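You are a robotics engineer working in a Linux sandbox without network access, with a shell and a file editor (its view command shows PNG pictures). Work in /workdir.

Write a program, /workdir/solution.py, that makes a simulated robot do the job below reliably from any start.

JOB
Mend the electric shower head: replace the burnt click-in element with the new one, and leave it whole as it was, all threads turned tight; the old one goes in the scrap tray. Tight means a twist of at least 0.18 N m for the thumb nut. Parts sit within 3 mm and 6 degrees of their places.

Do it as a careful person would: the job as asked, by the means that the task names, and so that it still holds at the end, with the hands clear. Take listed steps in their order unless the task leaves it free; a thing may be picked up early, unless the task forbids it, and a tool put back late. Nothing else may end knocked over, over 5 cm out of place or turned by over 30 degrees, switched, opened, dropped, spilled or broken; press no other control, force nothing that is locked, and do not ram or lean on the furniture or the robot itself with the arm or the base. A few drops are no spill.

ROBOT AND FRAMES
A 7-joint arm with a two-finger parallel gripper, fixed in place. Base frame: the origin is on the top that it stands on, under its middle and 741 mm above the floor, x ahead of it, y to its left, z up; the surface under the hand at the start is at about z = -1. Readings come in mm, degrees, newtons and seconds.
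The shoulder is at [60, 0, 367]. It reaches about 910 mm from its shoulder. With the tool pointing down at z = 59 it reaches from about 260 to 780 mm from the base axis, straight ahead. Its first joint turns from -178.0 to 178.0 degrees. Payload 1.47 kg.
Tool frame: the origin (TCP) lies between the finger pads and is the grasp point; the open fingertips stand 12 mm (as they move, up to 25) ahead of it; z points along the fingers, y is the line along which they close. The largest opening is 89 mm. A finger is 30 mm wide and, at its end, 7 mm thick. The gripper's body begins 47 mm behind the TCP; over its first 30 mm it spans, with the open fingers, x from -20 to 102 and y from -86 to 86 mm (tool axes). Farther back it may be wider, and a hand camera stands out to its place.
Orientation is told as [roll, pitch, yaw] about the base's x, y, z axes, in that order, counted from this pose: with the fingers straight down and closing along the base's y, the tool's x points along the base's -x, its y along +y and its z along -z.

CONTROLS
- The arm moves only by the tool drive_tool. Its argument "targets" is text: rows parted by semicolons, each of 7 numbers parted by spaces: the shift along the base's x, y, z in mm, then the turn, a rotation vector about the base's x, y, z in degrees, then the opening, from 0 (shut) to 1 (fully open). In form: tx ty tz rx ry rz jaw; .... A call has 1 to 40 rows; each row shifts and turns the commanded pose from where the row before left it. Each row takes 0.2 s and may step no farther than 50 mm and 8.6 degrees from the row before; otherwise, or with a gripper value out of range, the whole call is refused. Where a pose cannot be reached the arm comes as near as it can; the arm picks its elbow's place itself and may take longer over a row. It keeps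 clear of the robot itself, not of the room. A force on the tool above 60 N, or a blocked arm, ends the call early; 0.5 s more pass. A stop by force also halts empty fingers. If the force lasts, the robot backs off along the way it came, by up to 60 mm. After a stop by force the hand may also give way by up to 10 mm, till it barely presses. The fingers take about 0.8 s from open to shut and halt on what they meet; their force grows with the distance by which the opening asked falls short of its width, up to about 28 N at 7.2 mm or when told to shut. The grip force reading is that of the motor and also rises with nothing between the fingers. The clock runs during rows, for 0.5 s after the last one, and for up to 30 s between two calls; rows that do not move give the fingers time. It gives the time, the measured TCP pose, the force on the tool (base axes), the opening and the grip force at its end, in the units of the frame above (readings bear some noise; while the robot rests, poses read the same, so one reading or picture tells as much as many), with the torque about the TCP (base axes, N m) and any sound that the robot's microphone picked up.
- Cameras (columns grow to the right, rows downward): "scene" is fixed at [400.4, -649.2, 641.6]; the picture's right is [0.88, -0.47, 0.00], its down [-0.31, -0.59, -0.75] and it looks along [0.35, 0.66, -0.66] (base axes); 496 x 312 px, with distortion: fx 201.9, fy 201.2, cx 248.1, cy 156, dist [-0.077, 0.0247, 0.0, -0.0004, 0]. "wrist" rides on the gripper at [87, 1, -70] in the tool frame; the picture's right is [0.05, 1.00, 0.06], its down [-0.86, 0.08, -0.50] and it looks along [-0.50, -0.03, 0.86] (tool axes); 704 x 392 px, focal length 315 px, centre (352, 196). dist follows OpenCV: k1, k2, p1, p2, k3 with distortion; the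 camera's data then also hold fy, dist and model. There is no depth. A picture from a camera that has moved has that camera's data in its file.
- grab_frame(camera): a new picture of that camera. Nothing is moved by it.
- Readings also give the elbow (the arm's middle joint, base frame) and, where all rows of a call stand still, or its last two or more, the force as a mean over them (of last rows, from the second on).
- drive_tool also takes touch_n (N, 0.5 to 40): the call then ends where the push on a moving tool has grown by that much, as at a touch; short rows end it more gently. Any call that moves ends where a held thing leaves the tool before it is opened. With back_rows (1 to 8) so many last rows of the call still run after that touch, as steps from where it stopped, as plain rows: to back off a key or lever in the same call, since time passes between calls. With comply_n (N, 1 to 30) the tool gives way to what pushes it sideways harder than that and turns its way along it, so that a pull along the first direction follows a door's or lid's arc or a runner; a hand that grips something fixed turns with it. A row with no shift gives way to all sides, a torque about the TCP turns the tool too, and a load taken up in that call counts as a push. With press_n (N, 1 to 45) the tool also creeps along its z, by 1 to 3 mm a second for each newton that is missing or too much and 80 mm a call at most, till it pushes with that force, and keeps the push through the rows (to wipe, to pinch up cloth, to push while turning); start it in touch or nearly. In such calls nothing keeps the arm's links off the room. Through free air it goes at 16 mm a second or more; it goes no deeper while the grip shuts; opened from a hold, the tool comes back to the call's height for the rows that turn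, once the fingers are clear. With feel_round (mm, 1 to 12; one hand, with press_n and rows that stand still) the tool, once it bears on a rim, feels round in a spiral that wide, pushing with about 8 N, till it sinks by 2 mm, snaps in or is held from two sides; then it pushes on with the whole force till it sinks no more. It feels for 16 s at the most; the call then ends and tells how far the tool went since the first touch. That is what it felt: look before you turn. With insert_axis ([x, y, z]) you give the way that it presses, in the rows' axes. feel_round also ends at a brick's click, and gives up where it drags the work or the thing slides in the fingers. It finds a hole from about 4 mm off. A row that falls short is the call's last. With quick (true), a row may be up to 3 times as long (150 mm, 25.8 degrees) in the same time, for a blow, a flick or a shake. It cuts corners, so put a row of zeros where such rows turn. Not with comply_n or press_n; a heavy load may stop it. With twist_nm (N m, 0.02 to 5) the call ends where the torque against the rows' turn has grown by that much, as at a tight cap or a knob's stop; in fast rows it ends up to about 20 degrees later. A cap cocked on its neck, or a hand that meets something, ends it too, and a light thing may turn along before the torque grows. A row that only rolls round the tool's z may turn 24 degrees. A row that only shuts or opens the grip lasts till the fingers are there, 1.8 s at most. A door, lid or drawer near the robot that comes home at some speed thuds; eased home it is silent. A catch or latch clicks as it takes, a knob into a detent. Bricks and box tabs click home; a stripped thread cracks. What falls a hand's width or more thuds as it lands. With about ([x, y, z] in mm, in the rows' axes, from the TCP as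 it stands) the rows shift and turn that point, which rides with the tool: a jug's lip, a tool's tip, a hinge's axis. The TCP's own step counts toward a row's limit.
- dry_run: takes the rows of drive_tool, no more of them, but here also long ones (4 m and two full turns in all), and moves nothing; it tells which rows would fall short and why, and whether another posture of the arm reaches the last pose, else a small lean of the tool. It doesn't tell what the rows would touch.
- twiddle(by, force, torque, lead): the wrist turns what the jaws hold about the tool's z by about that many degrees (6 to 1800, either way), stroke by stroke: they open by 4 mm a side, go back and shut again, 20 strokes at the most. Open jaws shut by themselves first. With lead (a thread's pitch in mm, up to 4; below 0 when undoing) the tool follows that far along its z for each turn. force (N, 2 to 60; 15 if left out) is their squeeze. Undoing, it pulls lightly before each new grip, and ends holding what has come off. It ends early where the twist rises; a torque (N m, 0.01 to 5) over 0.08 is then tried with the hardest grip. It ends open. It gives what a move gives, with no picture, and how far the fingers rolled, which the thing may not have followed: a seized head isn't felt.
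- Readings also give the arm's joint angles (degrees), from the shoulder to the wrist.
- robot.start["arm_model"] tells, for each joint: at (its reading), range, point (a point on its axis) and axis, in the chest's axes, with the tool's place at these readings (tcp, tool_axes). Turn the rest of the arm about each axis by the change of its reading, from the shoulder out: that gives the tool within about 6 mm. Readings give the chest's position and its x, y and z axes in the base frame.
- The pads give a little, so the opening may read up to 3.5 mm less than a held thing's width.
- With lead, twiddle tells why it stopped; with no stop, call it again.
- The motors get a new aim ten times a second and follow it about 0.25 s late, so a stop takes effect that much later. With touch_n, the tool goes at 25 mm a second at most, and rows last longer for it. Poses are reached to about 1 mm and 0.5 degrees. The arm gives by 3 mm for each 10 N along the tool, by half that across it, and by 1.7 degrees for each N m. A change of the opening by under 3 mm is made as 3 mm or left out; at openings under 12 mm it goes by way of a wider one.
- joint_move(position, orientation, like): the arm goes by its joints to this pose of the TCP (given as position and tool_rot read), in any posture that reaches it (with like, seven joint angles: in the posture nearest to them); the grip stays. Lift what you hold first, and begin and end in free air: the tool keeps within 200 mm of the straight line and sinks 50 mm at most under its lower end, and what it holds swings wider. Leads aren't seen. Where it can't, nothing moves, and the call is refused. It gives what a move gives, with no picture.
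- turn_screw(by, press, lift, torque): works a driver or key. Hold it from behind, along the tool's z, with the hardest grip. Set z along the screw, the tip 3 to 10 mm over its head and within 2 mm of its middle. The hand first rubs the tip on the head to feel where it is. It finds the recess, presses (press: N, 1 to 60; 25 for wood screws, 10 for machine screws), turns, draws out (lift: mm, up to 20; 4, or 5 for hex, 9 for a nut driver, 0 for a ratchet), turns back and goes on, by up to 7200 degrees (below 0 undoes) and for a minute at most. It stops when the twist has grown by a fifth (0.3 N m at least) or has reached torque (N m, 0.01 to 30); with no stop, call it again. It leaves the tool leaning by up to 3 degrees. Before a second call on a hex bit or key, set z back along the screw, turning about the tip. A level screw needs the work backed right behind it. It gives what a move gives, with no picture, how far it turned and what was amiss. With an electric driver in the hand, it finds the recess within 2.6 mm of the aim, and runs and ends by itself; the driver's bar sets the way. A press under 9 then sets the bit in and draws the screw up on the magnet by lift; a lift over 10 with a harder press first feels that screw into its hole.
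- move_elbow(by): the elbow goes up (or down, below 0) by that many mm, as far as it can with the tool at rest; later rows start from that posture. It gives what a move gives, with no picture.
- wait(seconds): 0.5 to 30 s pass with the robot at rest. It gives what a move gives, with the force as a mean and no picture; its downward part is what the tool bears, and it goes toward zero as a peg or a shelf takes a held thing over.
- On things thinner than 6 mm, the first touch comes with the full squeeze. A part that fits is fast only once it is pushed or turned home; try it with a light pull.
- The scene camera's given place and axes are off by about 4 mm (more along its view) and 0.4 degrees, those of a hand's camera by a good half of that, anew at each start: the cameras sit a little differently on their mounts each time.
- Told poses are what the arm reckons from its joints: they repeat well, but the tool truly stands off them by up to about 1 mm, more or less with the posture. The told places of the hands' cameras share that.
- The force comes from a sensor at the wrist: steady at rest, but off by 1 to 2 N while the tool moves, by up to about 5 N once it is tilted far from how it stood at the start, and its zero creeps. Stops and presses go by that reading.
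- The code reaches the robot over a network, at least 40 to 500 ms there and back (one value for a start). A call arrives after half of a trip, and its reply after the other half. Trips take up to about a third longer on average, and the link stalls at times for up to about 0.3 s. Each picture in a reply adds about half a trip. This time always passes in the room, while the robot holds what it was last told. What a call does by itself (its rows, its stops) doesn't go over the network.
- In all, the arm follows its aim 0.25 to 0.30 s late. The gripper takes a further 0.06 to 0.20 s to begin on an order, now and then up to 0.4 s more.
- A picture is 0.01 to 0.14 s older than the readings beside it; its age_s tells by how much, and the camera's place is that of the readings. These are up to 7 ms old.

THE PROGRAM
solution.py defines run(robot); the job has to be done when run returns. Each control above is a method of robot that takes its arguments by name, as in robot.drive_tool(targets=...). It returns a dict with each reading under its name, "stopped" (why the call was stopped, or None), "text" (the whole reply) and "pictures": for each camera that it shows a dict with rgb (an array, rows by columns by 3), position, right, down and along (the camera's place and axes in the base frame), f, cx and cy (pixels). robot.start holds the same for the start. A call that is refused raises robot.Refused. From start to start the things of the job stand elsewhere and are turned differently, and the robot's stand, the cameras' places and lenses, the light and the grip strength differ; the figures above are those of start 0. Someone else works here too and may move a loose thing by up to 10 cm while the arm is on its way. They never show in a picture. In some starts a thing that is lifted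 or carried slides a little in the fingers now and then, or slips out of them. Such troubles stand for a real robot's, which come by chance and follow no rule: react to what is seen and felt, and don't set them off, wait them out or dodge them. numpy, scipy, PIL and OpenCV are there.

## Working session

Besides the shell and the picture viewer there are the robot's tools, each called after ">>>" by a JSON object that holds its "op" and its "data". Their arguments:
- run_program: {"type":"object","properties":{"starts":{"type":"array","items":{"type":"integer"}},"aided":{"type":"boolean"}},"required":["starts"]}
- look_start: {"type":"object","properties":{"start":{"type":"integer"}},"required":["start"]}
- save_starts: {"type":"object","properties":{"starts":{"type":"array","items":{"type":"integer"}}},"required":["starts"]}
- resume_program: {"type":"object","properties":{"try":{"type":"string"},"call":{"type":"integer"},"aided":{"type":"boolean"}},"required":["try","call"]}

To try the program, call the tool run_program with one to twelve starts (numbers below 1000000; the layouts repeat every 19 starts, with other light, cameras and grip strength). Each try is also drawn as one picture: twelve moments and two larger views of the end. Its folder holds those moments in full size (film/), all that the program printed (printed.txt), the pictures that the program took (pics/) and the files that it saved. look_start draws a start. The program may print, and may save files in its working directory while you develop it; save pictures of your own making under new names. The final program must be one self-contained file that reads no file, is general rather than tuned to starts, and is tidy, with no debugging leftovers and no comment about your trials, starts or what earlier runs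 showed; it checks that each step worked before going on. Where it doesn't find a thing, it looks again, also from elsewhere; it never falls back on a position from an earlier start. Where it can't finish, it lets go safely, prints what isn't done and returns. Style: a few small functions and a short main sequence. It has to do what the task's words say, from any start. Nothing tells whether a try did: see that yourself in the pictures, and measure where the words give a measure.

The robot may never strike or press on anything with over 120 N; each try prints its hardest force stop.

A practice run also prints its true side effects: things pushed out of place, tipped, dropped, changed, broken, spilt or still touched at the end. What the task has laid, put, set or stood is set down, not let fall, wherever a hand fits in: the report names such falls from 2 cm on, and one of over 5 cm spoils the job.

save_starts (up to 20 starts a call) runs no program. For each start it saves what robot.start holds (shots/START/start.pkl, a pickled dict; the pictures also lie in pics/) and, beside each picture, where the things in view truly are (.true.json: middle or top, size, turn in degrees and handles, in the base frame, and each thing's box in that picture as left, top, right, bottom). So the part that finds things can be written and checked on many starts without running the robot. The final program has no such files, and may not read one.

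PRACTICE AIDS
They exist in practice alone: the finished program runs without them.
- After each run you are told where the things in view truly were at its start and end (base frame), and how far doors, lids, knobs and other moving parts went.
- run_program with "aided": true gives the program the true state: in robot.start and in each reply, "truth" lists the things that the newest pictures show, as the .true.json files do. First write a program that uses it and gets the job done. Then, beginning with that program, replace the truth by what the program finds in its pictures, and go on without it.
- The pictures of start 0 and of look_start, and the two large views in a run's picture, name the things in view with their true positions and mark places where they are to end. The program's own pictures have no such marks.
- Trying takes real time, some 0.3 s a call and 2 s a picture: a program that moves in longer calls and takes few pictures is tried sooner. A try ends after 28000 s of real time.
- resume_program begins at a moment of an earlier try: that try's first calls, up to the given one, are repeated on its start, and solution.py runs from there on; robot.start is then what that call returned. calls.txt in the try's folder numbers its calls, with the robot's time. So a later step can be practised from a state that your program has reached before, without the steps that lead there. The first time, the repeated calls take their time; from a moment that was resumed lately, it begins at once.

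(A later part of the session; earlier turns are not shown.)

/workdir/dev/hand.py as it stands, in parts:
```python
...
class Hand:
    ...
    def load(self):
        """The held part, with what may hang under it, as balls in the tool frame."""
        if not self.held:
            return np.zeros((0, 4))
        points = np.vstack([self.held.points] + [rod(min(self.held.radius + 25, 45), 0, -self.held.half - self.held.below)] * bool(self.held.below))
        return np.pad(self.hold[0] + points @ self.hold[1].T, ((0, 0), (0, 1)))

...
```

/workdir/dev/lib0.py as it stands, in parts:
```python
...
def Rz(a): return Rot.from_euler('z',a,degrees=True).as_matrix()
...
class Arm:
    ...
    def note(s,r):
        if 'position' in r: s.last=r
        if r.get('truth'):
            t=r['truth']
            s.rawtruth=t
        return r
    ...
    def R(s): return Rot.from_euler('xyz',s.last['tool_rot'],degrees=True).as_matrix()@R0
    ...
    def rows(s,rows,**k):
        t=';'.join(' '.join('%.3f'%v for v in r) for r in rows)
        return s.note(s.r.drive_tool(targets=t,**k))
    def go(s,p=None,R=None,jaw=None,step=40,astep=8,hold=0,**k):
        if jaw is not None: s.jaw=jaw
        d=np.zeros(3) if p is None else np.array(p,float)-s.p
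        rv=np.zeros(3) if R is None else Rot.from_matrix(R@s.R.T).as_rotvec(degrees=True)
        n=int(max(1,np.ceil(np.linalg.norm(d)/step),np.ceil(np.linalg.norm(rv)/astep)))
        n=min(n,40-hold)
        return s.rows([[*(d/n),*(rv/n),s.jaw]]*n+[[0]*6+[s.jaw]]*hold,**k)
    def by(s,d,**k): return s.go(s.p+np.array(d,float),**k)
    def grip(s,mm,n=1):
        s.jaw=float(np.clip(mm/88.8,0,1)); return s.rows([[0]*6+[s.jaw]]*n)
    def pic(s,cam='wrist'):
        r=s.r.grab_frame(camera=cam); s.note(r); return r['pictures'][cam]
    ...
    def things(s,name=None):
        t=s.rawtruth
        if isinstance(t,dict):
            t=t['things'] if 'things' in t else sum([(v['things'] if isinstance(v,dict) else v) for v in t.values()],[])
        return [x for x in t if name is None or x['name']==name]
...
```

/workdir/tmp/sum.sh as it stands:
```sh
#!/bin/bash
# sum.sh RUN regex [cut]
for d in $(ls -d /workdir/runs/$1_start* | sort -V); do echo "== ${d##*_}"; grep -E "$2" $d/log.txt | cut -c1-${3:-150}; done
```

>>> {"op": "run_program", "data": {"starts": [121,122,123,124,125,126,127,128,129,130,131,132], "aided": true}}

```text
start 121: the program ran to its end; ended at 146 s after 72 calls; force stops 0; side effects: none; picture: runs/045_start121/film.png
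truly, at the start (base frame, mm): spray plate middle [594.0, 172.0, 118.0], turned 0.0 degrees; new element middle [808.0, 335.0, 11.0], turned -37.0 degrees; thumb nut middle [593.0, 96.0, 114.0], turned -120.0 degrees; thumb nut middle [678.0, 241.0, 113.0], turned -132.0 degrees; thumb nut middle [510.0, 242.0, 114.0], turned -15.0 degrees; scrap tray top [369.0, 166.0, 1.0], turned -158.0 degrees; leaflet middle [504.0, 488.0, 140.0], turned -2.0 degrees
truly, at the end (base frame, mm): spray plate middle [594.0, 172.0, 118.0], turned 0.0 degrees; new element middle [776.0, 407.0, 11.0], turned -29.0 degrees; thumb nut middle [593.0, 96.0, 114.0], turned -120.0 degrees; thumb nut middle [678.0, 241.0, 113.0], turned -132.0 degrees; thumb nut middle [510.0, 242.0, 114.0], turned -15.0 degrees; scrap tray top [369.0, 166.0, 1.0], turned -158.0 degrees; leaflet middle [504.0, 488.0, 140.0], turned -2.0 degrees; scrap tray middle [369.0, 166.0, 11.0], turned -158.0 degrees

start 122: the program ran to its end; ended at 1444 s after 643 calls; force stops 0; side effects: none; picture: runs/045_start122/film.png
truly, at the start (base frame, mm): spray plate middle [432.0, -79.0, 116.0], turned -35.0 degrees; new element middle [486.0, -166.0, 7.0], turned 36.0 degrees; thumb nut middle [388.0, -144.0, 112.0], turned 14.0 degrees; thumb nut middle [544.0, -70.0, 112.0], turned 7.0 degrees; thumb nut middle [402.0, 28.0, 112.0], turned -162.0 degrees; scrap tray top [245.0, 37.0, -3.0], turned 151.0 degrees; leaflet middle [596.0, 175.0, 130.0], turned -47.0 degrees
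truly, at the end (base frame, mm): spray plate middle [433.0, -79.0, 116.0], turned -35.0 degrees; thumb nut middle [388.0, -144.0, 111.0], turned -2.0 degrees; thumb nut middle [544.0, -70.0, 111.0], turned -16.0 degrees; thumb nut middle [402.0, 28.0, 111.0], turned 68.0 degrees; burnt click-in element middle [266.0, 26.0, 25.0], turned 15.0 degrees; scrap tray top [246.0, 37.0, -3.0], turned 151.0 degrees; leaflet middle [596.0, 175.0, 130.0], turned -47.0 degrees; scrap tray middle [246.0, 37.0, 8.0], turned 151.0 degrees

start 123: the program ran to its end; ended at 1300 s after 608 calls; force stops 0; side effects: none; picture: runs/045_start123/film.png
truly, at the start (base frame, mm): spray plate middle [523.0, 69.0, 110.0], turned -12.0 degrees; new element middle [708.0, 179.0, 11.0], turned 53.0 degrees; thumb nut middle [509.0, 1.0, 106.0], turned 26.0 degrees; thumb nut middle [610.0, 116.0, 106.0], turned -63.0 degrees; thumb nut middle [460.0, 146.0, 105.0], turned -12.0 degrees; scrap tray top [345.0, 117.0, 2.0], turned -2.0 degrees; scrap tray middle [345.0, 117.0, 13.0], turned -2.0 degrees
truly, at the end (base frame, mm): spray plate middle [523.0, 69.0, 110.0], turned -12.0 degrees; thumb nut middle [509.0, 1.0, 105.0], turned 99.0 degrees; thumb nut middle [610.0, 116.0, 105.0], turned 51.0 degrees; thumb nut middle [460.0, 146.0, 105.0], turned 173.0 degrees; burnt click-in element middle [348.0, 117.0, 27.0], turned 30.0 degrees; scrap tray top [345.0, 117.0, 2.0], turned -2.0 degrees; scrap tray middle [345.0, 117.0, 13.0], turned -2.0 degrees; leaflet middle [570.0, 385.0, 139.0], turned -9.0 degrees

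start 124: the program ran to its end; ended at 1545 s after 719 calls; force stops 0; side effects: none; picture: runs/045_start124/film.png
truly, at the start (base frame, mm): spray plate middle [575.0, 106.0, 119.0], turned -5.0 degrees; new element middle [865.0, 131.0, 14.0], turned -135.0 degrees; thumb nut middle [569.0, 31.0, 114.0], turned -5.0 degrees; thumb nut middle [663.0, 168.0, 114.0], turned -5.0 degrees; thumb nut middle [498.0, 181.0, 116.0], turned -93.0 degrees; scrap tray top [385.0, 214.0, 4.0], turned 51.0 degrees; scrap tray middle [385.0, 214.0, 15.0], turned 51.0 degrees
truly, at the end (base frame, mm): spray plate middle [575.0, 106.0, 119.0], turned -4.0 degrees; thumb nut middle [569.0, 31.0, 114.0], turned 137.0 degrees; thumb nut middle [663.0, 168.0, 114.0], turned 175.0 degrees; thumb nut middle [498.0, 181.0, 114.0], turned 42.0 degrees; burnt click-in element middle [384.0, 215.0, 31.0], turned 16.0 degrees; scrap tray top [385.0, 215.0, 4.0], turned 51.0 degrees; scrap tray middle [385.0, 215.0, 15.0], turned 51.0 degrees; leaflet middle [701.0, 419.0, 123.0], turned 0.0 degrees

start 125: the program ran to its end; ended at 636 s after 306 calls; force stops 0; side effects: none; picture: runs/045_start125/film.png
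truly, at the start (base frame, mm): spray plate middle [433.0, 69.0, 111.0], turned -15.0 degrees; new element middle [468.0, -33.0, 11.0], turned 68.0 degrees; thumb nut middle [415.0, 1.0, 106.0], turned -15.0 degrees; thumb nut middle [523.0, 111.0, 106.0], turned -15.0 degrees; thumb nut middle [374.0, 150.0, 107.0], turned -153.0 degrees; scrap tray top [202.0, 208.0, 2.0], turned -1.0 degrees
truly, at the end (base frame, mm): coil spacer middle [412.0, 102.0, 43.0], turned -47.0 degrees; heating chamber middle [456.0, 109.0, 94.0], turned 120.0 degrees; strainer disc middle [600.0, -162.0, 4.0], turned -44.0 degrees; flow restrictor middle [626.0, -65.0, 7.0], turned -60.0 degrees; spray plate middle [325.0, -135.0, 18.0], turned -60.0 degrees; new element middle [523.0, -69.0, 23.0], turned 26.0 degrees; thumb nut middle [495.0, -165.0, 9.0], turned -29.0 degrees; thumb nut middle [593.0, 6.0, 9.0], turned 0.0 degrees; thumb nut middle [341.0, 268.0, 9.0], turned 74.0 degrees; burnt click-in element middle [438.0, 87.0, 57.0], turned -15.0 degrees; scrap tray top [202.0, 208.0, 2.0], turned -1.0 degrees

start 126: the program ran to its end; ended at 1269 s after 643 calls; force stops 0; side effects: none; picture: runs/045_start126/film.png
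truly, at the start (base frame, mm): spray plate middle [402.0, 224.0, 104.0], turned 5.0 degrees; new element middle [364.0, 96.0, 4.0], turned -169.0 degrees; thumb nut middle [408.0, 154.0, 100.0], turned -168.0 degrees; thumb nut middle [474.0, 294.0, 99.0], turned 5.0 degrees; thumb nut middle [319.0, 280.0, 100.0], turned 131.0 degrees; scrap tray top [199.0, 218.0, -5.0], turned -176.0 degrees; leaflet middle [370.0, 584.0, 122.0], turned 4.0 degrees; scrap tray middle [199.0, 218.0, 5.0], turned -176.0 degrees
truly, at the end (base frame, mm): spray plate middle [402.0, 224.0, 104.0], turned 5.0 degrees; thumb nut middle [408.0, 154.0, 99.0], turned 16.0 degrees; thumb nut middle [474.0, 294.0, 99.0], turned 145.0 degrees; thumb nut middle [319.0, 280.0, 99.0], turned -177.0 degrees; burnt click-in element middle [199.0, 219.0, 20.0], turned -16.0 degrees; scrap tray top [199.0, 218.0, -5.0], turned -176.0 degrees; scrap tray middle [199.0, 218.0, 5.0], turned -176.0 degrees; leaflet middle [370.0, 584.0, 122.0], turned 4.0 degrees

start 127: the program ran to its end; ended at 1098 s after 579 calls; force stops 0; side effects: none; picture: runs/045_start127/film.png
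truly, at the start (base frame, mm): spray plate middle [515.0, 354.0, 113.0], turned 13.0 degrees; new element middle [762.0, 403.0, 10.0], turned 57.0 degrees; thumb nut middle [532.0, 284.0, 108.0], turned 129.0 degrees; thumb nut middle [577.0, 437.0, 109.0], turned 127.0 degrees; thumb nut middle [421.0, 400.0, 108.0], turned 13.0 degrees; scrap tray top [321.0, 287.0, 1.0], turned 111.0 degrees
truly, at the end (base frame, mm): spray plate middle [514.0, 354.0, 113.0], turned 14.0 degrees; thumb nut middle [532.0, 284.0, 108.0], turned 24.0 degrees; thumb nut middle [577.0, 437.0, 108.0], turned 141.0 degrees; thumb nut middle [421.0, 400.0, 108.0], turned 87.0 degrees; burnt click-in element middle [324.0, 288.0, 26.0], turned 15.0 degrees; scrap tray top [322.0, 287.0, 1.0], turned 111.0 degrees; leaflet middle [338.0, 622.0, 133.0], turned 10.0 degrees; scrap tray middle [322.0, 287.0, 11.0], turned 111.0 degrees

start 128: the program ran to its end; ended at 1174 s after 558 calls; force stops 0; side effects: none; picture: runs/045_start128/film.png
truly, at the start (base frame, mm): spray plate middle [458.0, 122.0, 120.0], turned -4.0 degrees; new element middle [382.0, 26.0, 14.0], turned -135.0 degrees; thumb nut middle [453.0, 46.0, 117.0], turned -112.0 degrees; thumb nut middle [546.0, 186.0, 116.0], turned 105.0 degrees; thumb nut middle [378.0, 197.0, 115.0], turned -4.0 degrees; scrap tray top [300.0, 189.0, 3.0], turned 104.0 degrees; scrap tray middle [300.0, 189.0, 14.0], turned 104.0 degrees
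truly, at the end (base frame, mm): spray plate middle [459.0, 123.0, 120.0], turned -3.0 degrees; thumb nut middle [453.0, 46.0, 115.0], turned 173.0 degrees; thumb nut middle [546.0, 186.0, 115.0], turned -1.0 degrees; thumb nut middle [378.0, 197.0, 115.0], turned 33.0 degrees; burnt click-in element middle [302.0, 190.0, 30.0], turned 30.0 degrees; scrap tray top [300.0, 189.0, 3.0], turned 104.0 degrees; leaflet middle [427.0, 413.0, 139.0], turned 2.0 degrees; scrap tray middle [300.0, 189.0, 14.0], turned 104.0 degrees

start 129: the program ran to its end; ended at 1260 s after 633 calls; force stops 0; side effects: none; picture: runs/045_start129/film.png
truly, at the start (base frame, mm): spray plate middle [507.0, 92.0, 112.0], turned 4.0 degrees; new element middle [701.0, 286.0, 6.0], turned 51.0 degrees; thumb nut middle [512.0, 16.0, 107.0], turned 4.0 degrees; thumb nut middle [585.0, 168.0, 107.0], turned 4.0 degrees; thumb nut middle [418.0, 155.0, 108.0], turned 79.0 degrees; scrap tray top [338.0, 56.0, -4.0], turned 160.0 degrees; scrap tray middle [338.0, 56.0, 6.0], turned 160.0 degrees
truly, at the end (base frame, mm): spray plate middle [506.0, 92.0, 112.0], turned 5.0 degrees; thumb nut middle [512.0, 16.0, 107.0], turned 57.0 degrees; thumb nut middle [585.0, 168.0, 107.0], turned 88.0 degrees; thumb nut middle [418.0, 155.0, 107.0], turned 47.0 degrees; burnt click-in element middle [340.0, 57.0, 23.0], turned -31.0 degrees; scrap tray top [338.0, 56.0, -4.0], turned 160.0 degrees; scrap tray middle [338.0, 56.0, 6.0], turned 160.0 degrees; leaflet middle [405.0, 414.0, 124.0], turned 6.0 degrees

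start 130: the program ran to its end; ended at 1702 s after 927 calls; force stops 0; side effects: none; picture: runs/045_start130/film.png
truly, at the start (base frame, mm): spray plate middle [537.0, -18.0, 119.0], turned -11.0 degrees; new element middle [689.0, 59.0, 11.0], turned -136.0 degrees; thumb nut middle [522.0, -94.0, 114.0], turned 165.0 degrees; thumb nut middle [633.0, 35.0, 113.0], turned -11.0 degrees; thumb nut middle [466.0, 66.0, 113.0], turned -11.0 degrees; scrap tray top [342.0, 86.0, 1.0], turned -93.0 degrees; scrap tray middle [342.0, 86.0, 11.0], turned -93.0 degrees; leaflet middle [644.0, 231.0, 126.0], turned -13.0 degrees
truly, at the end (base frame, mm): spray plate middle [537.0, -18.0, 119.0], turned -11.0 degrees; thumb nut middle [522.0, -94.0, 113.0], turned -95.0 degrees; thumb nut middle [633.0, 35.0, 113.0], turned 37.0 degrees; thumb nut middle [466.0, 66.0, 113.0], turned 42.0 degrees; burnt click-in element middle [345.0, 88.0, 28.0], turned 29.0 degrees; scrap tray top [342.0, 86.0, 1.0], turned -93.0 degrees; scrap tray middle [342.0, 86.0, 11.0], turned -93.0 degrees; leaflet middle [644.0, 231.0, 126.0], turned -13.0 degrees

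start 131: the program ran to its end; ended at 1413 s after 615 calls; force stops 0; side effects: none; picture: runs/045_start131/film.png
truly, at the start (base frame, mm): spray plate middle [541.0, 178.0, 113.0], turned 0.0 degrees; new element middle [682.0, 187.0, 13.0], turned 75.0 degrees; thumb nut middle [541.0, 107.0, 110.0], turned -123.0 degrees; thumb nut middle [619.0, 242.0, 109.0], turned -26.0 degrees; thumb nut middle [463.0, 242.0, 109.0], turned 36.0 degrees; scrap tray top [333.0, 238.0, 4.0], turned -11.0 degrees; scrap tray middle [333.0, 238.0, 15.0], turned -11.0 degrees
truly, at the end (base frame, mm): spray plate middle [541.0, 178.0, 113.0], turned 0.0 degrees; thumb nut middle [541.0, 107.0, 108.0], turned 0.0 degrees; thumb nut middle [619.0, 242.0, 108.0], turned -18.0 degrees; thumb nut middle [463.0, 242.0, 108.0], turned 39.0 degrees; burnt click-in element middle [333.0, 241.0, 29.0], turned 15.0 degrees; scrap tray top [334.0, 238.0, 4.0], turned -11.0 degrees; scrap tray middle [334.0, 238.0, 15.0], turned -11.0 degrees; leaflet middle [591.0, 467.0, 142.0], turned 5.0 degrees

start 132: the program ran to its end; ended at 626 s after 333 calls; force stops 0; side effects: none; picture: runs/045_start132/film.png
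truly, at the start (base frame, mm): spray plate middle [476.0, 121.0, 114.0], turned 10.0 degrees; new element middle [564.0, 244.0, 10.0], turned -178.0 degrees; thumb nut middle [488.0, 48.0, 111.0], turned 94.0 degrees; thumb nut middle [544.0, 200.0, 109.0], turned -179.0 degrees; thumb nut middle [385.0, 173.0, 109.0], turned -101.0 degrees; scrap tray top [267.0, 200.0, 1.0], turned 30.0 degrees; leaflet middle [416.0, 474.0, 138.0], turned 11.0 degrees; scrap tray middle [267.0, 200.0, 11.0], turned 30.0 degrees
truly, at the end (base frame, mm): spray plate middle [480.0, 109.0, 125.0], turned 6.0 degrees; new element middle [613.0, 32.0, 23.0], turned -59.0 degrees; thumb nut middle [609.0, -70.0, 7.0], turned 80.0 degrees; thumb nut middle [648.0, 129.0, 7.0], turned -82.0 degrees; thumb nut middle [339.0, 36.0, 7.0], turned -41.0 degrees; scrap tray top [267.0, 200.0, 1.0], turned 30.0 degrees
```

```bash
cd /workdir; tmp/sum.sh 045 "Trying|Stopped|mended|^wide" 100 | uniq -c | cut -c1-130 | head -60; sed -n '/STEP stand/,$p' runs/045_start121/log.txt | cut -c1-150 | tail -32
```

```text
      1 == start121
      2 Trying again: there was no room to grip the new element
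      1 Stopped: the new element lies where the hand can't get at it. Not done: open the head, scrap the bur
      1 == start122
      1 Trying again: there was no room to grip the new element
      1 The shower head is mended.
      1 == start123
      1 The shower head is mended.
      1 == start124
      1 wide chamber 0.76 [ 497.44 -224.39   28.89]
      2 Trying again: the chamber has moved
      1 wide restrictor 0.98 [ 564.6  -214.02    9.95]
      1 The shower head is mended.
      1 == start125
      1 Trying again: the chamber was not gripped
      1 wide chamber 0.64 [ 734.38 -199.54   24.83]
      1 wide chamber 0.91 [ 156.01 -170.9    32.83]
      1 wide chamber 0.93 [  40.68 -170.78   24.83]
      1 wide chamber 0.76 [271.18 354.69  24.83]
      1 wide chamber 0.79 [273.36  65.51  24.83]
      1 wide chamber 0.72 [ 873.97 -188.42   24.83]
      1 wide chamber 0.4 [ 345.91 -168.45   32.83]
      1 wide chamber 0.48 [ 269.05 -236.1    24.83]
      1 wide chamber 0.81 [ 495.69 -193.61   24.83]
      1 wide chamber 0.89 [ 142.39 -170.39   24.83]
      1 Stopped: the chamber was not found. Not done: open the head, scrap the burnt element, fit the new el
      1 == start126
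      2 Trying again: the part slipped out of the fingers
      1 The shower head is mended.
      1 == start127
      1 Trying again: the strainer does not sit right
      1 wide chamber 0.99 [198.45 399.28  25.31]
      1 The shower head is mended.
      1 == start128
      1 The shower head is mended.
      1 == start129
      1 The shower head is mended.
      1 == start130
      2 Trying again: there was no room to grip the new element
      3 Trying again: the part slipped out of the fingers
      1 The shower head is mended.
      1 == start131
      1 The shower head is mended.
      1 == start132
      1 Trying again: the part slipped out of the fingers
      1 wide spray plate 0.57 [536.9  -91.04  17.39]
      1 wide spray plate 0.57 [308.22 330.73  17.39]
      1 wide spray plate 0.64 [492.12  34.79  17.39]
      1 wide spray plate 0.67 [634.35 -48.63  17.39]
      1 wide spray plate 0.24 [540.65 211.5   17.39]
      1 wide spray plate 0.33 [388.73 160.4   17.39]
      1 wide spray plate 0.6 [445.89  55.83  17.39]
      1 wide spray plate 0.41 [698.71   9.44  17.39]
      1 wide spray plate 0.66 [ 39.95 241.31  17.39]
      1 wide spray plate 0.4 [557.83 400.    17.39]
      1 Stopped: the spray plate was not found. Not done: open the head, scrap the burnt element, fit the ne
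  m t 92.3 n 4  p 822.8 283.7 28.6 d -0.8 0.9 0.4 tw 4 ln 32 F 0.6 0.0 -0.6 Tz 0.03 w 0.0 j 19 86 3 40 1 22 -6  
  m t 93.6 n 3  p 801.2 273.4 67.1 d -0.6 0.4 0.8 tw 4 ln 32 F 0.7 -0.3 -0.5 Tz 0.05 w 0.0 j 18 70 3 64 1 14 -7  
Trying again: there was no room to grip the new element
  m t 94.6 n 1  p 801.0 273.3 96.9 d -0.8 0.3 0.6 tw 4 ln 32 F 0.8 -0.4 -0.2 Tz 0.07 w 0.0 j 18 66 3 66 1 16 -6  
  m t 95.6 n 0 JUMP=2.2/1 p 753.6 315.6 117.8 d 0.0 0.0 0.0 tw 0 ln 26 F 0.6 -0.3 -1.5 Tz 0.02 w 0.0 j 24 59 0 73 0 22 -1  
  m t 96.9 n 1  p 754.0 318.8 120.4 d 0.2 1.6 1.2 tw 0 ln 26 F 0.7 -0.2 -0.4 Tz 0.03 w 88.8 j 25 59 0 72 0 23 -1  
rough 0.83 [795.16 371.72  10.97]
  m t 101.2 n 0 JUMP=0.9/0 p 760.2 348.3 168.8 d -0.1 -0.6 -0.3 tw 0 ln 26 F 1.0 0.1 -0.9 Tz 0.03 w 88.8 j 26 58 0 65 0 32 0  
  m t 102.9 n 0 JUMP=0.6/0 p 727.0 331.9 154.5 d -0.3 -0.4 0.0 tw 0 ln 40 F 1.1 -0.3 -0.6 Tz 0.08 w 88.8 j 26 50 0 93 0 -2 0  
fits {0: 0.403, 94: 0.811, 32: 0.548}
SEEN 20 new element 0.81 [795.16 372.22  10.97] tilt 94 way -36 from last 33.4 err [ 0.16  0.22 -0.03] yaw -35.0 tilt 94
grip cost new element inf
shove cost 12.17 1.5
  m t 109.4 n 0 JUMP=0.9/1 p 785.4 286.9 115.4 d 0.6 0.2 0.5 tw 35 ln 36 F 0.8 -0.1 -0.5 Tz 0.07 w 88.8 j 4 66 24 68 8 22 -55  
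  m t 110.9 n 2  p 784.2 286.4 64.4 d -0.5 -0.3 -0.4 tw 35 ln 36 F 0.5 0.1 -0.7 Tz 0.05 w 0.0 j 5 72 24 64 8 20 -57  
  m t 111.7 n 1  p 784.2 286.4 64.6 d -0.4 -0.2 -0.1 tw 35 ln 36 F 0.6 -0.1 -0.6 Tz 0.06 w 0.0 j 5 72 24 64 8 20 -57  
  m t 114.1 n 9 touch=4 p 801.1 308.2 29.6 d 0.7 0.4 1.3 tw 34 ln 36 F 0.6 0.1 -0.3 Tz 0.04 w 0.0 j 11 85 22 43 6 26 -55  
  m t 118.1 n 17 touch=5 p 783.7 371.5 28.6 d -0.4 1.1 0.3 tw 30 ln 35 F 0.6 -0.1 -0.5 Tz 0.06 w 0.0 j 18 90 19 35 6 28 -48  
  m t 119.6 n 4  p 799.9 308.1 28.4 d -0.5 0.3 0.1 tw 34 ln 36 F 0.6 -0.1 -0.5 Tz 0.05 w 0.0 j 10 85 22 44 6 26 -55  
  m t 120.9 n 3  p 785.0 287.8 65.5 d 0.3 1.1 0.7 tw 35 ln 36 F 0.6 -0.1 -0.5 Tz 0.06 w 0.0 j 5 72 24 64 7 20 -56  
Trying again: there was no room to grip the new element
  m t 122.2 n 2  p 784.7 287.8 105.6 d -0.0 1.1 0.8 tw 35 ln 36 F 0.5 -0.1 -0.7 Tz 0.05 w 0.0 j 4 67 24 67 7 21 -54  
  m t 124.0 n 0 JUMP=0.6/1 p 749.2 348.1 169.0 d -0.1 0.4 -0.1 tw 0 ln 26 F 0.8 -0.3 -0.6 Tz 0.05 w 0.0 j 27 55 0 69 0 30 0  
  m t 125.3 n 1  p 749.3 347.4 169.2 d -0.1 -0.1 0.0 tw 0 ln 26 F 0.7 -0.3 -0.5 Tz 0.05 w 88.8 j 27 55 0 70 1 29 -1  
rough 0.83 [775.81 407.6   10.97]
  m t 129.6 n 0 JUMP=0.7/0 p 745.0 384.5 238.8 d -0.3 0.4 -0.2 tw 0 ln 26 F 0.9 -1.0 -0.6 Tz 0.1 w 88.8 j 29 53 0 61 0 40 0  
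  m t 132.0 n 0 JUMP=0.6/1 p 653.4 332.2 191.8 d -0.0 0.4 -0.2 tw 0 ln 55 F 1.5 -0.5 -1.5 Tz 0.14 w 88.8 j 29 40 0 117 0 -32 0  
fits {0: 0.361, 94: 0.781, 32: 0.501}
SEEN 23 new element 0.78 [775.81 407.6   10.97] tilt 94 way -29 from last 38.2 err [-0.19  0.6  -0.03] yaw -29.0 tilt 94
grip cost new element inf
Stopped: the new element lies where the hand can't get at it. Not done: open the head, scrap the burnt element, fit the new element, close the head, t
  m t 146.0 n 3  p 653.1 331.5 300.1 d -0.3 -0.3 0.1 tw 0 ln 55 F 1.0 -0.4 -1.6 Tz 0.11 w 88.8 j 28 25 1 119 -1 -19 0  
```

```bash
cd /workdir; sed -n '/STEP out strainer/,$p' runs/045_start125/log.txt | cut -c1-125 | sed 's/ j [-0-9 ]*/ /' | head -48; echo; sed -n '/STEP out spray/,$p' runs/045_start132/log.txt | sed 's/ j [-0-9 ]*/ /' | cut -c1-170 | head -24
```

```text
STEP out strainer 472.2
  m t 474.1 n 3  p 625.4 -64.1 168.9 d -0.4 0.1 -0.2 tw -26 ln 0 F -1.2 -0.3 -0.1 Tz -0.01 w 46.0 
  m t 476.8 n 0 JUMP=0.6/2 p 438.2 87.6 169.5 d 0.3 0.0 0.3 tw 0 ln 0 F -1.1 -0.4 0.1 Tz -0.01 w 46.0 
  m t 478.4 n 1  p 438.1 86.7 147.4 d 0.3 -0.9 0.2 tw 0 ln 0 F -0.9 -0.2 -0.1 Tz 0.0 w 54.7 
  m t 481.1 n 6 touch=4 p 437.3 87.4 119.4 d -0.5 -0.2 0.2 tw 0 ln 0 F -0.9 -0.3 0.3 Tz -0.01 w 54.7 
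  m t 482.1 n 1 touch=4 p 437.4 87.5 119.5 d -0.4 -0.1 0.3 tw 0 ln 0 F -0.8 -0.4 0.2 Tz 0.0 w 54.7 
  m t 484.1 n 1  p 437.3 87.5 119.4 d -0.5 -0.1 0.2 tw 0 ln 0 F -1.0 -0.5 -0.1 Tz 0.0 w 35.0 
  m t 485.1 n 1  p 437.1 87.4 122.4 d -0.7 -0.1 -0.2 tw 0 ln 0 F -0.9 -0.3 -0.5 Tz 0.0 w 35.0 
  m t 486.1 n 1  p 438.2 87.9 126.7 d 0.4 0.4 -0.4 tw 0 ln 0 F -0.9 -0.5 -0.3 Tz 0.0 w 35.0 
  m t 490.7 n 19 touch=30 p 437.9 88.0 201.1 d 0.1 0.5 -0.9 tw -0 ln 0 F -1.1 -0.3 -0.6 Tz 0.0 w 35.0 
drop cost strainer 3.07
  m t 497.7 n 28  p 600.0 -161.2 102.1 d -0.4 -0.3 -0.6 tw -1 ln 0 F -0.7 -0.2 -0.1 Tz 0.0 w 35.0 
  m t 505.9 n 40 touch=1.5 p 600.4 -161.4 27.9 d 0.1 -0.4 -0.0 tw -1 ln 0 F -0.8 -0.3 0.4 Tz -0.01 w 35.0 
set down strainer -0.02
  m t 507.4 n 1  p 600.3 -161.4 27.8 d 0.0 -0.4 -0.1 tw -1 ln 0 F -0.9 -0.1 0.0 Tz -0.01 w 50.9 
  m t 508.8 n 3  p 600.0 -160.9 73.2 d -0.3 0.1 0.3 tw -1 ln 0 F -1.1 -0.2 0.1 Tz -0.01 w 50.9 
SHOT 30 parked strainer true-thought [-0.93 -0.43  0.19] yaw -44.0 tilt 0
STEP out chamber 508.8
  m t 510.9 n 3  p 599.6 -160.8 162.9 d -0.7 0.2 0.0 tw -1 ln 0 F -1.2 -0.2 -0.2 Tz 0.0 w 50.9 
  m t 513.4 n 0 JUMP=1.4/3 p 438.5 86.4 163.1 d 0.5 -0.9 0.2 tw 0 ln 0 F -0.9 -0.2 0.0 Tz 0.0 w 50.9 
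  m t 515.1 n 1  p 438.9 88.0 126.1 d 1.1 0.4 1.8 tw 0 ln 0 F -1.0 1.2 4.6 Tz 0.03 w 79.0 
  m t 516.5 n 6 touch=4 p 439.0 87.4 121.6 d 0.3 -0.5 -0.0 tw 0 ln 1 F -1.0 -1.1 2.4 Tz -0.01 w 79.0 TOU
  m t 517.5 n 1 touch=4 p 436.9 86.2 124.4 d -0.9 -1.4 0.3 tw -0 ln 0 F -1.4 -1.4 2.2 Tz -0.01 w 78.7 
  m t 519.6 n 1  p 436.3 86.1 123.5 d -1.5 -1.5 -0.6 tw 0 ln 0 F -3.3 -2.0 2.2 Tz -0.02 w 22.4 
  m t 521.2 n 1  p 438.6 85.8 125.1 d 0.8 -1.8 1.0 tw 0 ln 0 F -0.9 -3.1 3.2 Tz -0.02 w 79.0 
  m t 522.6 n 3  p 436.7 86.8 168.5 d -1.1 -0.8 -0.6 tw -0 ln 0 F -1.6 -0.7 -0.6 Tz -0.01 w 76.8 
Trying again: the chamber was not gripped
  m t 524.8 n 0 JUMP=0.8/2 p 432.1 77.4 176.1 d 0.6 0.2 0.2 tw 1 ln 10 F -0.9 -0.3 -0.2 Tz 0.01 w 76.8 
  m t 526.2 n 1  p 431.7 77.3 176.0 d 0.3 0.2 0.1 tw 1 ln 10 F -0.9 -0.5 -0.5 Tz 0.01 w 88.9 
rough 0.81 [305.9   -7.24  24.83]
  m t 528.7 n 0 JUMP=0.6/5 p 313.4 -15.1 122.2 d -0.3 -0.4 0.0 tw 2 ln 8 F -1.2 -0.2 0.5 Tz -0.01 w 88.9 
  m t 531.2 n 0 JUMP=0.6/2 p 307.7 30.1 115.3 d 0.0 0.4 -0.2 tw 92 ln 25 F -1.5 -0.2 -0.1 Tz 0.11 w 88.9 
fits {0: 0.145, 90: 0.248}
SEEN 33 chamber 0.25 [320.07 -26.13  24.83] tilt 90 way 63 from last 163.7
  m t 534.6 n 0 JUMP=0.8/1 p 403.8 64.3 333.7 d -0.3 0.2 0.6 tw 2 ln 24 F -0.7 -0.9 -0.5 Tz 0.04 w 88.9 
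wide chamber 0.64 [ 734.38 -199.54   24.83]
  m t 538.9 n 0 JUMP=0.7/1 p 711.2 -200.6 119.7 d 0.3 -0.5 -0.2 tw 1 ln 10 F -0.9 -0.4 -0.3 Tz 0.02 w 88.9 
rough 0.32 [ 609.21 -263.65   24.83]
SEEN 35 chamber 0.32 [ 609.21 -263.65   24.83] tilt 90 way 5 from last 390.8
  m t 542.9 n 0 JUMP=0.3/0 p 397.7 -52.8 338.1 d 0.2 0.1 0.0 tw 3 ln 19 F -0.9 -0.8 -0.3 Tz 0.05 w 88.9 
wide chamber 0.91 [ 156.01 -170.9    32.83]
  m t 546.5 n 0 JUMP=0.3/0 p 153.8 -181.1 130.2 d 0.0 0.2 0.0 tw 2 ln 8 F -1.0 -0.4 0.1 Tz -0.03 w 88.9 
rough 0.19 [ 287.25 -148.63   24.83]
SEEN 37 chamber 0.19 [ 287.25 -148.63   24.83] tilt 90 way 70 from last 280.1
  m t 549.5 n 0 JUMP=0.5/0 p 310.2 -90.8 239.6 d -0.1 0.1 0.4 tw 2 ln 1 F -1.3 -0.5 -0.1 Tz 0.0 w 88.9 
  m t 551.4 n 0 JUMP=0.5/1 p 362.8 127.3 348.2 d -0.3 0.3 0.1 tw 3 ln 10 F -1.0 -0.6 -0.2 Tz -0.02 w 88.9 
wide chamber 0.93 [  40.68 -170.78   24.83]
  m t 555.0 n 0 JUMP=0.8/1 p 271.6 -164.3 231.2 d -0.3 0.2 -0.5 tw 2 ln 7 F -1.7 -0.4 0.2 Tz -0.04 w 88.9 

STEP out spray plate 541.8
  m t 543.2 n 3  p 337.5 36.9 164.3 d -0.8 0.5 0.5 tw -34 ln 0 F -0.3 0.2 0.1 Tz 0.0 w 41.6 
  m t 544.6 n 0 JUMP=0.4/1 p 472.5 140.7 175.3 d 0.1 0.1 -0.2 tw 0 ln 0 F -0.5 -0.1 -0.4 Tz -0.01 w 41.6 
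  m t 545.9 n 1  p 472.3 140.6 175.4 d -0.1 0.1 -0.2 tw -0 ln 0 F 0.0 -0.3 -0.3 Tz 0.01 w 54.7 
  m t 547.7 n 6 touch=4 p 472.2 140.1 148.0 d -0.2 -0.4 0.4 tw -0 ln 0 F -0.2 -0.1 -0.5 Tz -0.01 w 54.7 
  m t 548.5 n 1 touch=4 p 472.0 140.1 147.7 d -0.4 -0.4 0.1 tw -0 ln 0 F -0.3 -0.1 -0.5 Tz 0.0 w 54.7 
  m t 550.2 n 1  p 472.1 140.1 147.7 d -0.3 -0.4 0.1 tw -0 ln 0 F -0.1 -0.2 0.4 Tz 0.02 w 36.3 
  m t 551.0 n 1  p 472.0 140.1 150.1 d -0.3 -0.4 -0.8 tw -0 ln 0 F -0.2 0.2 -1.8 Tz -0.01 w 36.3 
  m t 551.8 n 1  p 471.8 140.4 154.7 d -0.5 -0.2 -0.3 tw -0 ln 0 F -0.5 -0.1 -1.5 Tz -0.01 w 36.3 
  m t 553.4 n 5 touch=30 p 472.2 140.8 173.8 d -0.1 0.2 -0.5 tw -0 ln 0 F 0.1 0.1 -1.7 Tz -0.01 w 36.3 
drop cost spray plate 2.24
  m t 555.4 n 25  p 477.4 98.3 217.1 d 0.0 0.0 0.0 tw -1 ln 0 F -0.1 0.1 -0.5 Tz -0.01 w 6.9 stopped in row 6: the held thing left the tool; the commanded pose is now the
  m t 556.6 n 1  p 477.2 98.4 217.1 d -0.2 0.1 0.0 tw -1 ln 0 F -0.1 0.3 -0.5 Tz 0.0 w 22.8 
Trying again: the part slipped out of the fingers
  m t 557.5 n 1  p 477.1 98.4 225.4 d -0.3 0.1 -0.2 tw -1 ln 0 F -0.1 0.0 -0.7 Tz -0.01 w 22.8 
  m t 559.4 n 0 JUMP=0.7/0 p 612.6 -7.8 225.1 d 0.3 -0.3 -0.4 tw -36 ln 25 F -0.1 0.1 -0.8 Tz -0.01 w 22.8 
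  m t 560.4 n 2  p 611.7 -7.7 175.4 d -0.6 -0.2 -0.2 tw -36 ln 25 F -0.2 0.0 -0.8 Tz -0.02 w 88.8 
rough 0.04 [327.41 153.01  17.39]
SEEN 43 spray plate 0.04 [327.41 153.01  17.39] tilt 0 way 0 from last 160.0 err [-152.59   44.01 -107.61] yaw 6.0 tilt 6
  m t 563.4 n 0 JUMP=1.0/2 p 544.1 50.7 249.4 d -0.7 0.3 0.1 tw -17 ln 8 F 0.2 -0.4 -0.5 Tz 0.01 w 88.8 
  m t 564.8 n 0 JUMP=0.8/0 p 472.1 92.7 322.8 d -0.5 0.2 -0.2 tw 1 ln 26 F 0.9 -1.6 -0.4 Tz 0.12 w 88.8 
wide spray plate 0.57 [536.9  -91.04  17.39]
  m t 567.9 n 0 JUMP=1.3/1 p 584.2 -103.8 246.0 d -0.3 0.7 0.7 tw 0 ln 10 F 0.1 -0.1 -0.5 Tz 0.01 w 88.8 
rough 0.03 [ 687.32 -240.46   17.39]
```

```bash
cd /workdir; cat > dev/e8.py <<'EOF'
def run(robot):
    import sys; sys.stdout=open('log.txt','w',1)
    a=Arm(robot); a.jaw=0; p0=a.p; R=a.R
    def T(tag):
        a.pic(); 
        o=[(*np.round(t['centre']).astype(int).tolist(),t['yaw'],t['tilt']) for t in a.things() if ('chamber' in t['name'] or 'strainer' in t['name']) and 'centre' in t]
        r=a.last
        print(tag,r['position'],r['wrist_force'],r['width'],r['gripper_force'],r.get('heard',''),o)
    def test(tag,dz=0):
        a.by([0,0,8],step=3,hold=2); T(tag); a.go(p0+[0,0,dz],step=3,hold=1)
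    a.grip(54,2); T('open')
    for w in (44,40,36.5): a.grip(w,2); T('w%s'%w)
    test('light')
    a.grip(54,2)
    for yaw in (11,22,45):
        a.go(p0,Rz(yaw)@R,hold=1); a.grip(0); test('yaw%d'%yaw); a.grip(54,2)
    a.grip(88.8,2); a.go(p0+[0,0,-15],R,step=3,touch_n=3); T('down'); a.grip(0); test('rim',-15)
    a.grip(88.8,2); a.go(p0+[0,0,70]); T('above')
EOF
cat dev/lib0.py dev/e8.py > solution.py; for f in runs/04[015]_start*/log.txt; do awk -v f=${f:5:12} '/^HEAD/{s=$NF} /STEP out strainer/{n=1} n&&/^  m t/{c++; if(c==7){split($0,a," w "); split(a[2],b," "); w=b[1]}} /set down strainer/&&!d{d=1; printf "%.3f %s %s %d\n", s, w, ($4>20?"STUCK":"-"), substr(f,10)%19}' $f; done | sort | tr '\n' ';'
```

```text
0.990 33.6 - 9;0.994 33.6 STUCK 9;0.996 34.9 STUCK 11;1.000 35.0 - 11;1.004 36.5 STUCK 5;1.005 36.0 STUCK 0;1.006 35.6 - 12;1.008 36.3 STUCK 5;1.011 35.6 STUCK 12;1.014 34.3 - 17;1.014 34.5 STUCK 17;1.029 36.1 STUCK 13;1.039 35.9 STUCK 13;1.040 36.1 STUCK 13;1.048 38.0 - 18;1.053 36.1 - 1;1.053 38.0 - 18;1.056 36.7 STUCK 6;1.056 36.9 - 6;1.070 37.1 - 3;1.074 37.2 STUCK 10;1.084 37.6 - 10;1.084 39.1 STUCK 15;1.090 37.2 - 14;1.090 37.2 - 14;1.091 37.6 - 7;1.091 39.2 - 15;1.096 39.5 - 16;1.097 39.6 - 16;1.115 39.2 - 2;1.118 38.6 - 8;1.118 38.9 - 8;
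```

>>> {"op": "resume_program", "data": {"try": "041_start114", "call": 231, "aided": true}}

```text
start 114: the program ran to its end; ended at 514 s after 40 calls; force stops 0; side effects: none; picture: runs/046_start114/film.png
truly, at the start (base frame, mm): spray plate middle [458.0, 193.0, 113.0], turned 14.0 degrees; new element middle [571.0, 0.0, 12.0], turned -66.0 degrees; thumb nut middle [475.0, 124.0, 108.0], turned 142.0 degrees; thumb nut middle [518.0, 274.0, 108.0], turned 14.0 degrees; thumb nut middle [367.0, 237.0, 108.0], turned -135.0 degrees; scrap tray top [270.0, 131.0, 3.0], turned 17.0 degrees; scrap tray middle [270.0, 131.0, 14.0], turned 17.0 degrees
truly, at the end (base frame, mm): coil spacer middle [453.0, 211.0, 81.0], turned 14.0 degrees; heating chamber middle [454.0, 212.0, 68.0], turned 14.0 degrees; strainer disc middle [454.0, 212.0, 98.0], turned 14.0 degrees; flow restrictor middle [423.0, -43.0, 8.0], turned -30.0 degrees; spray plate middle [536.0, -20.0, 19.0], turned -30.0 degrees; new element middle [613.0, 147.0, 25.0], turned -120.0 degrees; thumb nut middle [385.0, 30.0, 10.0], turned -5.0 degrees; thumb nut middle [616.0, 220.0, 10.0], turned 151.0 degrees; thumb nut middle [250.0, 286.0, 10.0], turned 154.0 degrees; scrap tray top [270.0, 131.0, 3.0], turned 17.0 degrees; scrap tray middle [270.0, 131.0, 14.0], turned 17.0 degrees; leaflet middle [485.0, 507.0, 129.0], turned 20.0 degrees
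```

```bash
cd /workdir; cat runs/046_start114/log.txt; ls runs/046_start114/pics | tail -4
```

```text
open [453.5, 211.6, 120.8] [0.4, 0.0, 0.1] 54.0 0.0  [(453, 211, 68, 14.0, 0), (453, 212, 98, 14.0, 0)]
w44 [453.5, 211.6, 120.8] [0.4, 0.0, 0.1] 44.0 0.0  [(453, 211, 68, 14.0, 0), (453, 212, 98, 14.0, 0)]
w40 [453.5, 211.6, 120.7] [0.5, 0.0, 0.1] 40.0 0.1  [(453, 211, 68, 14.0, 0), (453, 212, 98, 14.0, 0)]
w36.5 [453.4, 211.6, 120.7] [0.5, 0.0, 0.2] 36.8 0.1  [(453, 211, 68, 14.0, 0), (453, 212, 98, 14.0, 0)]
light [453.2, 211.6, 128.8] [0.5, -0.3, -0.1] 36.8 0.0  [(453, 211, 68, 14.0, 0), (453, 212, 98, 14.0, 0)]
yaw11 [453.4, 211.7, 128.0] [0.4, -0.1, -0.6] 34.8 27.8  [(453, 211, 75, 14.0, 0), (453, 211, 105, 14.0, 0)]
yaw22 [453.4, 211.7, 128.5] [0.4, 0.3, -0.8] 36.5 28.0  [(453, 211, 76, 14.0, 0), (453, 211, 106, 14.0, 0)]
yaw45 [453.8, 211.5, 129.1] [0.3, -0.2, -0.8] 36.0 27.2  [(454, 211, 75, 14.0, 0), (454, 211, 105, 14.0, 0)]
down [453.1, 211.2, 105.3] [0.4, -0.1, -0.2] 88.8 0.1  [(454, 212, 68, 14.0, 0), (454, 212, 98, 14.0, 0)]
rim [453.2, 211.1, 113.7] [0.3, 0.1, -0.6] 77.5 27.8  [(454, 212, 75, 14.0, 0), (454, 212, 105, 14.0, 0)]
above [453.1, 211.2, 190.2] [0.5, 0.5, -0.7] 88.5 0.1  [(454, 212, 68, 14.0, 0), (454, 212, 98, 14.0, 0)]
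309_wrist.json
309_wrist.png
313_wrist.json
313_wrist.png
```

```bash
cd /workdir; python - <<'EOF'
import cv2,glob,pickle,numpy as np
a=cv2.imread('runs/046_start114/pics/313_wrist.png')[60:340,200:500]
f=sorted(glob.glob('runs/045_start122/v*over_new*'))[0]; b=np.array(pickle.load(open(f,'rb'))['rgb'])[:,:,::-1][60:340,200:500]
f=sorted(glob.glob('runs/045_start122/v*seated_new*'))[0]; c=np.array(pickle.load(open(f,'rb'))['rgb'])[:,:,::-1][60:340,200:500]
f=sorted(glob.glob('runs/045_start122/v*seated_chamber*'))[0]; d=np.array(pickle.load(open(f,'rb'))['rgb'])[:,:,::-1][60:340,200:500]
cv2.imwrite('tmp/m1.png',np.hstack([a,b,c,d]))
EOF
```

```text
(no output)
```

View /workdir/tmp/m1.png

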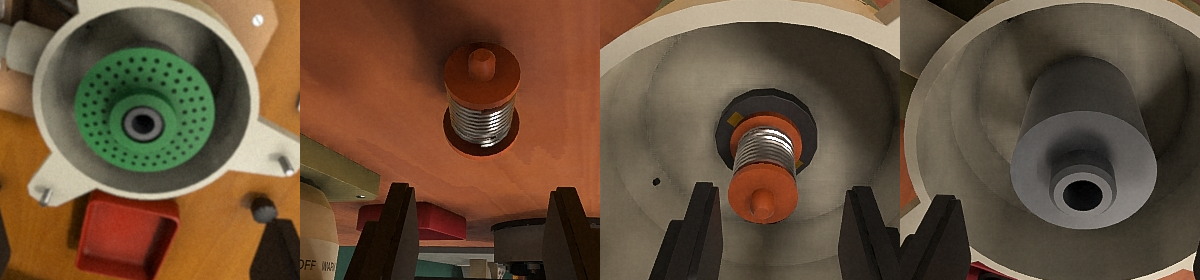

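```bash
cd /workdir; cat > dev/e8.py <<'EOF'
def run(robot):
    import sys; sys.stdout=open('log.txt','w',1)
    a=Arm(robot); a.jaw=0; p0=a.p; R=a.R; y=R[:,1]
    def T(tag,pic=True):
        r=a.last
        if pic: a.pic()
        o=[(*np.round(t['centre']).astype(int).tolist(),t['yaw'],t['tilt']) for t in a.things() if ('chamber' in t['name'] or 'strainer' in t['name']) and 'centre' in t] if pic else ''
        print(tag,r['position'],r['wrist_force'],r['width'],r.get('heard',''),o)
    a.by([0,0,4],step=3,hold=1)
    for i in range(8):
        amp=4.5 if i<2 else 7 if i<4 else 9
        a.rows([[*(y*amp/2+[0,0,.75]),0,0,0,0]]*2); T('+',0)
        a.rows([[*(-y*amp/2),0,0,0,0]]*4); T('-')
        a.rows([[*(y*amp/2),0,0,0,0]]*2)
    T('end')
EOF
cat dev/lib0.py dev/e8.py > solution.py
```

```text
(no output)
```

>>> {"op": "resume_program", "data": {"try": "041_start114", "call": 231, "aided": true}}

```text
start 114: the program ran to its end; ended at 500 s after 34 calls; force stops 0; side effects: sh strainer is still touched; picture: runs/047_start114/film.png
truly, at the start (base frame, mm): spray plate middle [458.0, 193.0, 113.0], turned 14.0 degrees; new element middle [571.0, 0.0, 12.0], turned -66.0 degrees; thumb nut middle [475.0, 124.0, 108.0], turned 142.0 degrees; thumb nut middle [518.0, 274.0, 108.0], turned 14.0 degrees; thumb nut middle [367.0, 237.0, 108.0], turned -135.0 degrees; scrap tray top [270.0, 131.0, 3.0], turned 17.0 degrees; scrap tray middle [270.0, 131.0, 14.0], turned 17.0 degrees
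truly, at the end (base frame, mm): heating chamber middle [454.0, 212.0, 85.0], turned 14.0 degrees; strainer disc middle [454.0, 212.0, 115.0], turned 14.0 degrees; flow restrictor middle [423.0, -43.0, 8.0], turned -30.0 degrees; spray plate middle [536.0, -20.0, 19.0], turned -30.0 degrees; new element middle [613.0, 147.0, 25.0], turned -120.0 degrees; thumb nut middle [385.0, 30.0, 10.0], turned -5.0 degrees; thumb nut middle [616.0, 220.0, 10.0], turned 151.0 degrees; thumb nut middle [250.0, 286.0, 10.0], turned 154.0 degrees; scrap tray top [270.0, 131.0, 3.0], turned 17.0 degrees; scrap tray middle [270.0, 131.0, 14.0], turned 17.0 degrees; leaflet middle [485.0, 507.0, 129.0], turned 20.0 degrees
```

```bash
cd /workdir; cat $(ls -d runs/*_start114 | tail -1)/log.txt
```

```text
+ [454.9, 209.5, 126.4] [-1.4, 2.8, -0.4] 36.0  
- [452.2, 214.0, 126.2] [1.9, -2.5, -0.2] 36.0  [(452, 213, 73, 14.0, 1), (452, 214, 103, 14.0, 1)]
+ [455.3, 209.2, 127.7] [-1.2, 2.3, -0.5] 36.0  
- [452.3, 214.3, 127.6] [2.4, -1.7, -0.5] 36.0  [(452, 214, 75, 14.0, 0), (452, 214, 104, 14.0, 0)]
+ [456.1, 206.4, 129.6] [-1.5, 2.0, -0.6] 36.0  
- [450.7, 217.2, 130.0] [1.7, -2.1, -0.7] 36.0  [(451, 217, 77, 14.0, 0), (451, 217, 107, 14.0, 0)]
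+ [456.6, 206.5, 130.9] [-1.1, 2.2, -1.1] 35.5  
- [451.0, 216.8, 131.5] [1.9, -1.9, -0.8] 35.5  [(451, 217, 78, 14.0, 0), (451, 217, 108, 14.0, 0)]
+ [456.2, 205.9, 132.6] [-1.9, 3.9, -0.8] 35.5  
- [451.1, 217.8, 132.9] [2.1, -3.4, -0.8] 35.5  [(451, 217, 80, 13.0, 0), (451, 217, 109, 13.0, 0)]
+ [456.2, 205.7, 134.1] [-2.0, 3.7, -1.0] 35.5  
- [450.6, 217.5, 134.5] [2.6, -3.0, -0.1] 35.5  [(451, 217, 81, 13.0, 0), (451, 217, 111, 13.0, 0)]
+ [456.2, 205.8, 135.8] [-1.9, 3.3, -1.0] 35.5  
- [450.9, 217.7, 136.3] [3.1, -3.6, -0.8] 35.5  [(451, 217, 83, 13.0, 1), (451, 217, 113, 13.0, 1)]
+ [456.1, 206.0, 137.1] [-1.5, 3.6, -1.1] 35.5  
- [450.8, 217.7, 137.7] [2.6, -3.4, -0.4] 35.5  [(451, 217, 85, 13.0, 1), (451, 217, 114, 13.0, 0)]
end [453.0, 212.1, 137.1] [0.4, 0.0, -0.9] 35.5  [(453, 212, 85, 14.0, 0), (453, 212, 114, 14.0, 0)]
```

```bash
cd /workdir; grep -n " 484.1 " runs/045_start125/calls.txt; cat > dev/e8.py <<'EOF'
def run(robot):
    import sys; sys.stdout=open('log.txt','w',1)
    a=Arm(robot); a.jaw=0; p0=a.p; R=a.R; y=R[:,1]
    def T(tag,pic=True):
        r=a.last
        if pic: a.pic()
        o=[(*np.round(t['centre']).astype(int).tolist(),t['yaw'],t['tilt']) for t in a.things() if ('chamber' in t['name'] or 'strainer' in t['name']) and 'centre' in t] if pic else ''
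        print(tag,r['time'],r['wrist_force'],r.get('heard',''),o)
    a.by([0,0,14],step=3,hold=1); T('up')
    for i in range(4):
        a.rows([[*(y*4*k),0,0,0,0] for k in (1,1,-1,-1,-1,-1,1,1)*3]); T('rock')
    for i in range(3):
        a.note(robot.wait(seconds=12)); T('wait')
EOF
cat dev/lib0.py dev/e8.py > solution.py
```

```text
223:223 484.1 s drive_tool
```

>>> {"op": "resume_program", "data": {"try": "041_start120", "call": 231, "aided": true}}

```text
start 120: the program ran to its end; ended at 581 s after 16 calls; force stops 0; side effects: sh strainer is still touched; picture: runs/048_start120/film.png
truly, at the start (base frame, mm): spray plate middle [469.0, -106.0, 114.0], turned -30.0 degrees; new element middle [620.0, -231.0, 10.0], turned -15.0 degrees; thumb nut middle [432.0, -170.0, 110.0], turned 30.0 degrees; thumb nut middle [574.0, -88.0, 110.0], turned -48.0 degrees; thumb nut middle [432.0, -7.0, 109.0], turned -30.0 degrees; scrap tray top [352.0, 72.0, 0.0], turned -130.0 degrees; leaflet middle [631.0, 134.0, 133.0], turned -31.0 degrees; scrap tray middle [352.0, 72.0, 11.0], turned -130.0 degrees
truly, at the end (base frame, mm): heating chamber middle [480.0, -90.0, 68.0], turned -29.0 degrees; strainer disc middle [480.0, -88.0, 112.0], turned -31.0 degrees; flow restrictor middle [271.0, -269.0, 6.0], turned -105.0 degrees; spray plate middle [401.0, -336.0, 18.0], turned -75.0 degrees; new element middle [578.0, -238.0, 23.0], turned -165.0 degrees; thumb nut middle [311.0, -199.0, 7.0], turned 136.0 degrees; thumb nut middle [321.0, -125.0, 7.0], turned -102.0 degrees; scrap tray top [352.0, 72.0, 0.0], turned -130.0 degrees; scrap tray middle [352.0, 72.0, 11.0], turned -130.0 degrees; leaflet middle [631.0,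 134.0, 133.0], turned -31.0 degrees
```

```bash
cd /workdir; cat $(ls -d runs/*_start120 | tail -1)/log.txt;  for k in 124 127; do grep -A7 "STEP out strainer" runs/045_start$k/log.txt | sed -n 7p | cut -c1-60; done
```

```text
up 517.1 [-0.3, 0.7, -1.0]  [(480, -88, 81, -30.0, 0), (480, -88, 113, -30.0, 0)]
rock 523.1 [-0.7, 0.7, -0.8]  [(480, -88, 81, -30.0, 0), (480, -88, 112, -30.0, 0)]
rock 529.2 [-0.6, 0.7, -0.8]  [(480, -91, 79, -30.0, 6), (480, -88, 113, -30.0, 0)]
rock 535.2 [-0.6, 0.7, -0.6]  [(480, -90, 68, -29.0, 0), (479, -88, 113, -30.0, 0)]
rock 541.2 [-0.5, 0.9, -0.4]  [(480, -90, 68, -29.0, 0), (480, -88, 112, -30.0, 0)]
wait 554.5 [-0.6, 0.9, -0.4]  [(480, -90, 68, -29.0, 0), (480, -88, 112, -31.0, 0)]
wait 567.7 [-0.5, 1.1, -0.4]  [(480, -90, 68, -29.0, 0), (480, -88, 112, -31.0, 0)]
wait 580.9 [-0.5, 0.9, -0.4]  [(480, -90, 68, -29.0, 0), (480, -88, 112, -31.0, 0)]
  m t 603.5 n 1  p 576.1 127.2 125.9 d -0.6 1.4 -0.6 tw 0 ln
  m t 435.4 n 1  p 509.6 374.5 121.6 d -0.3 -0.0 0.2 tw 0 ln
```

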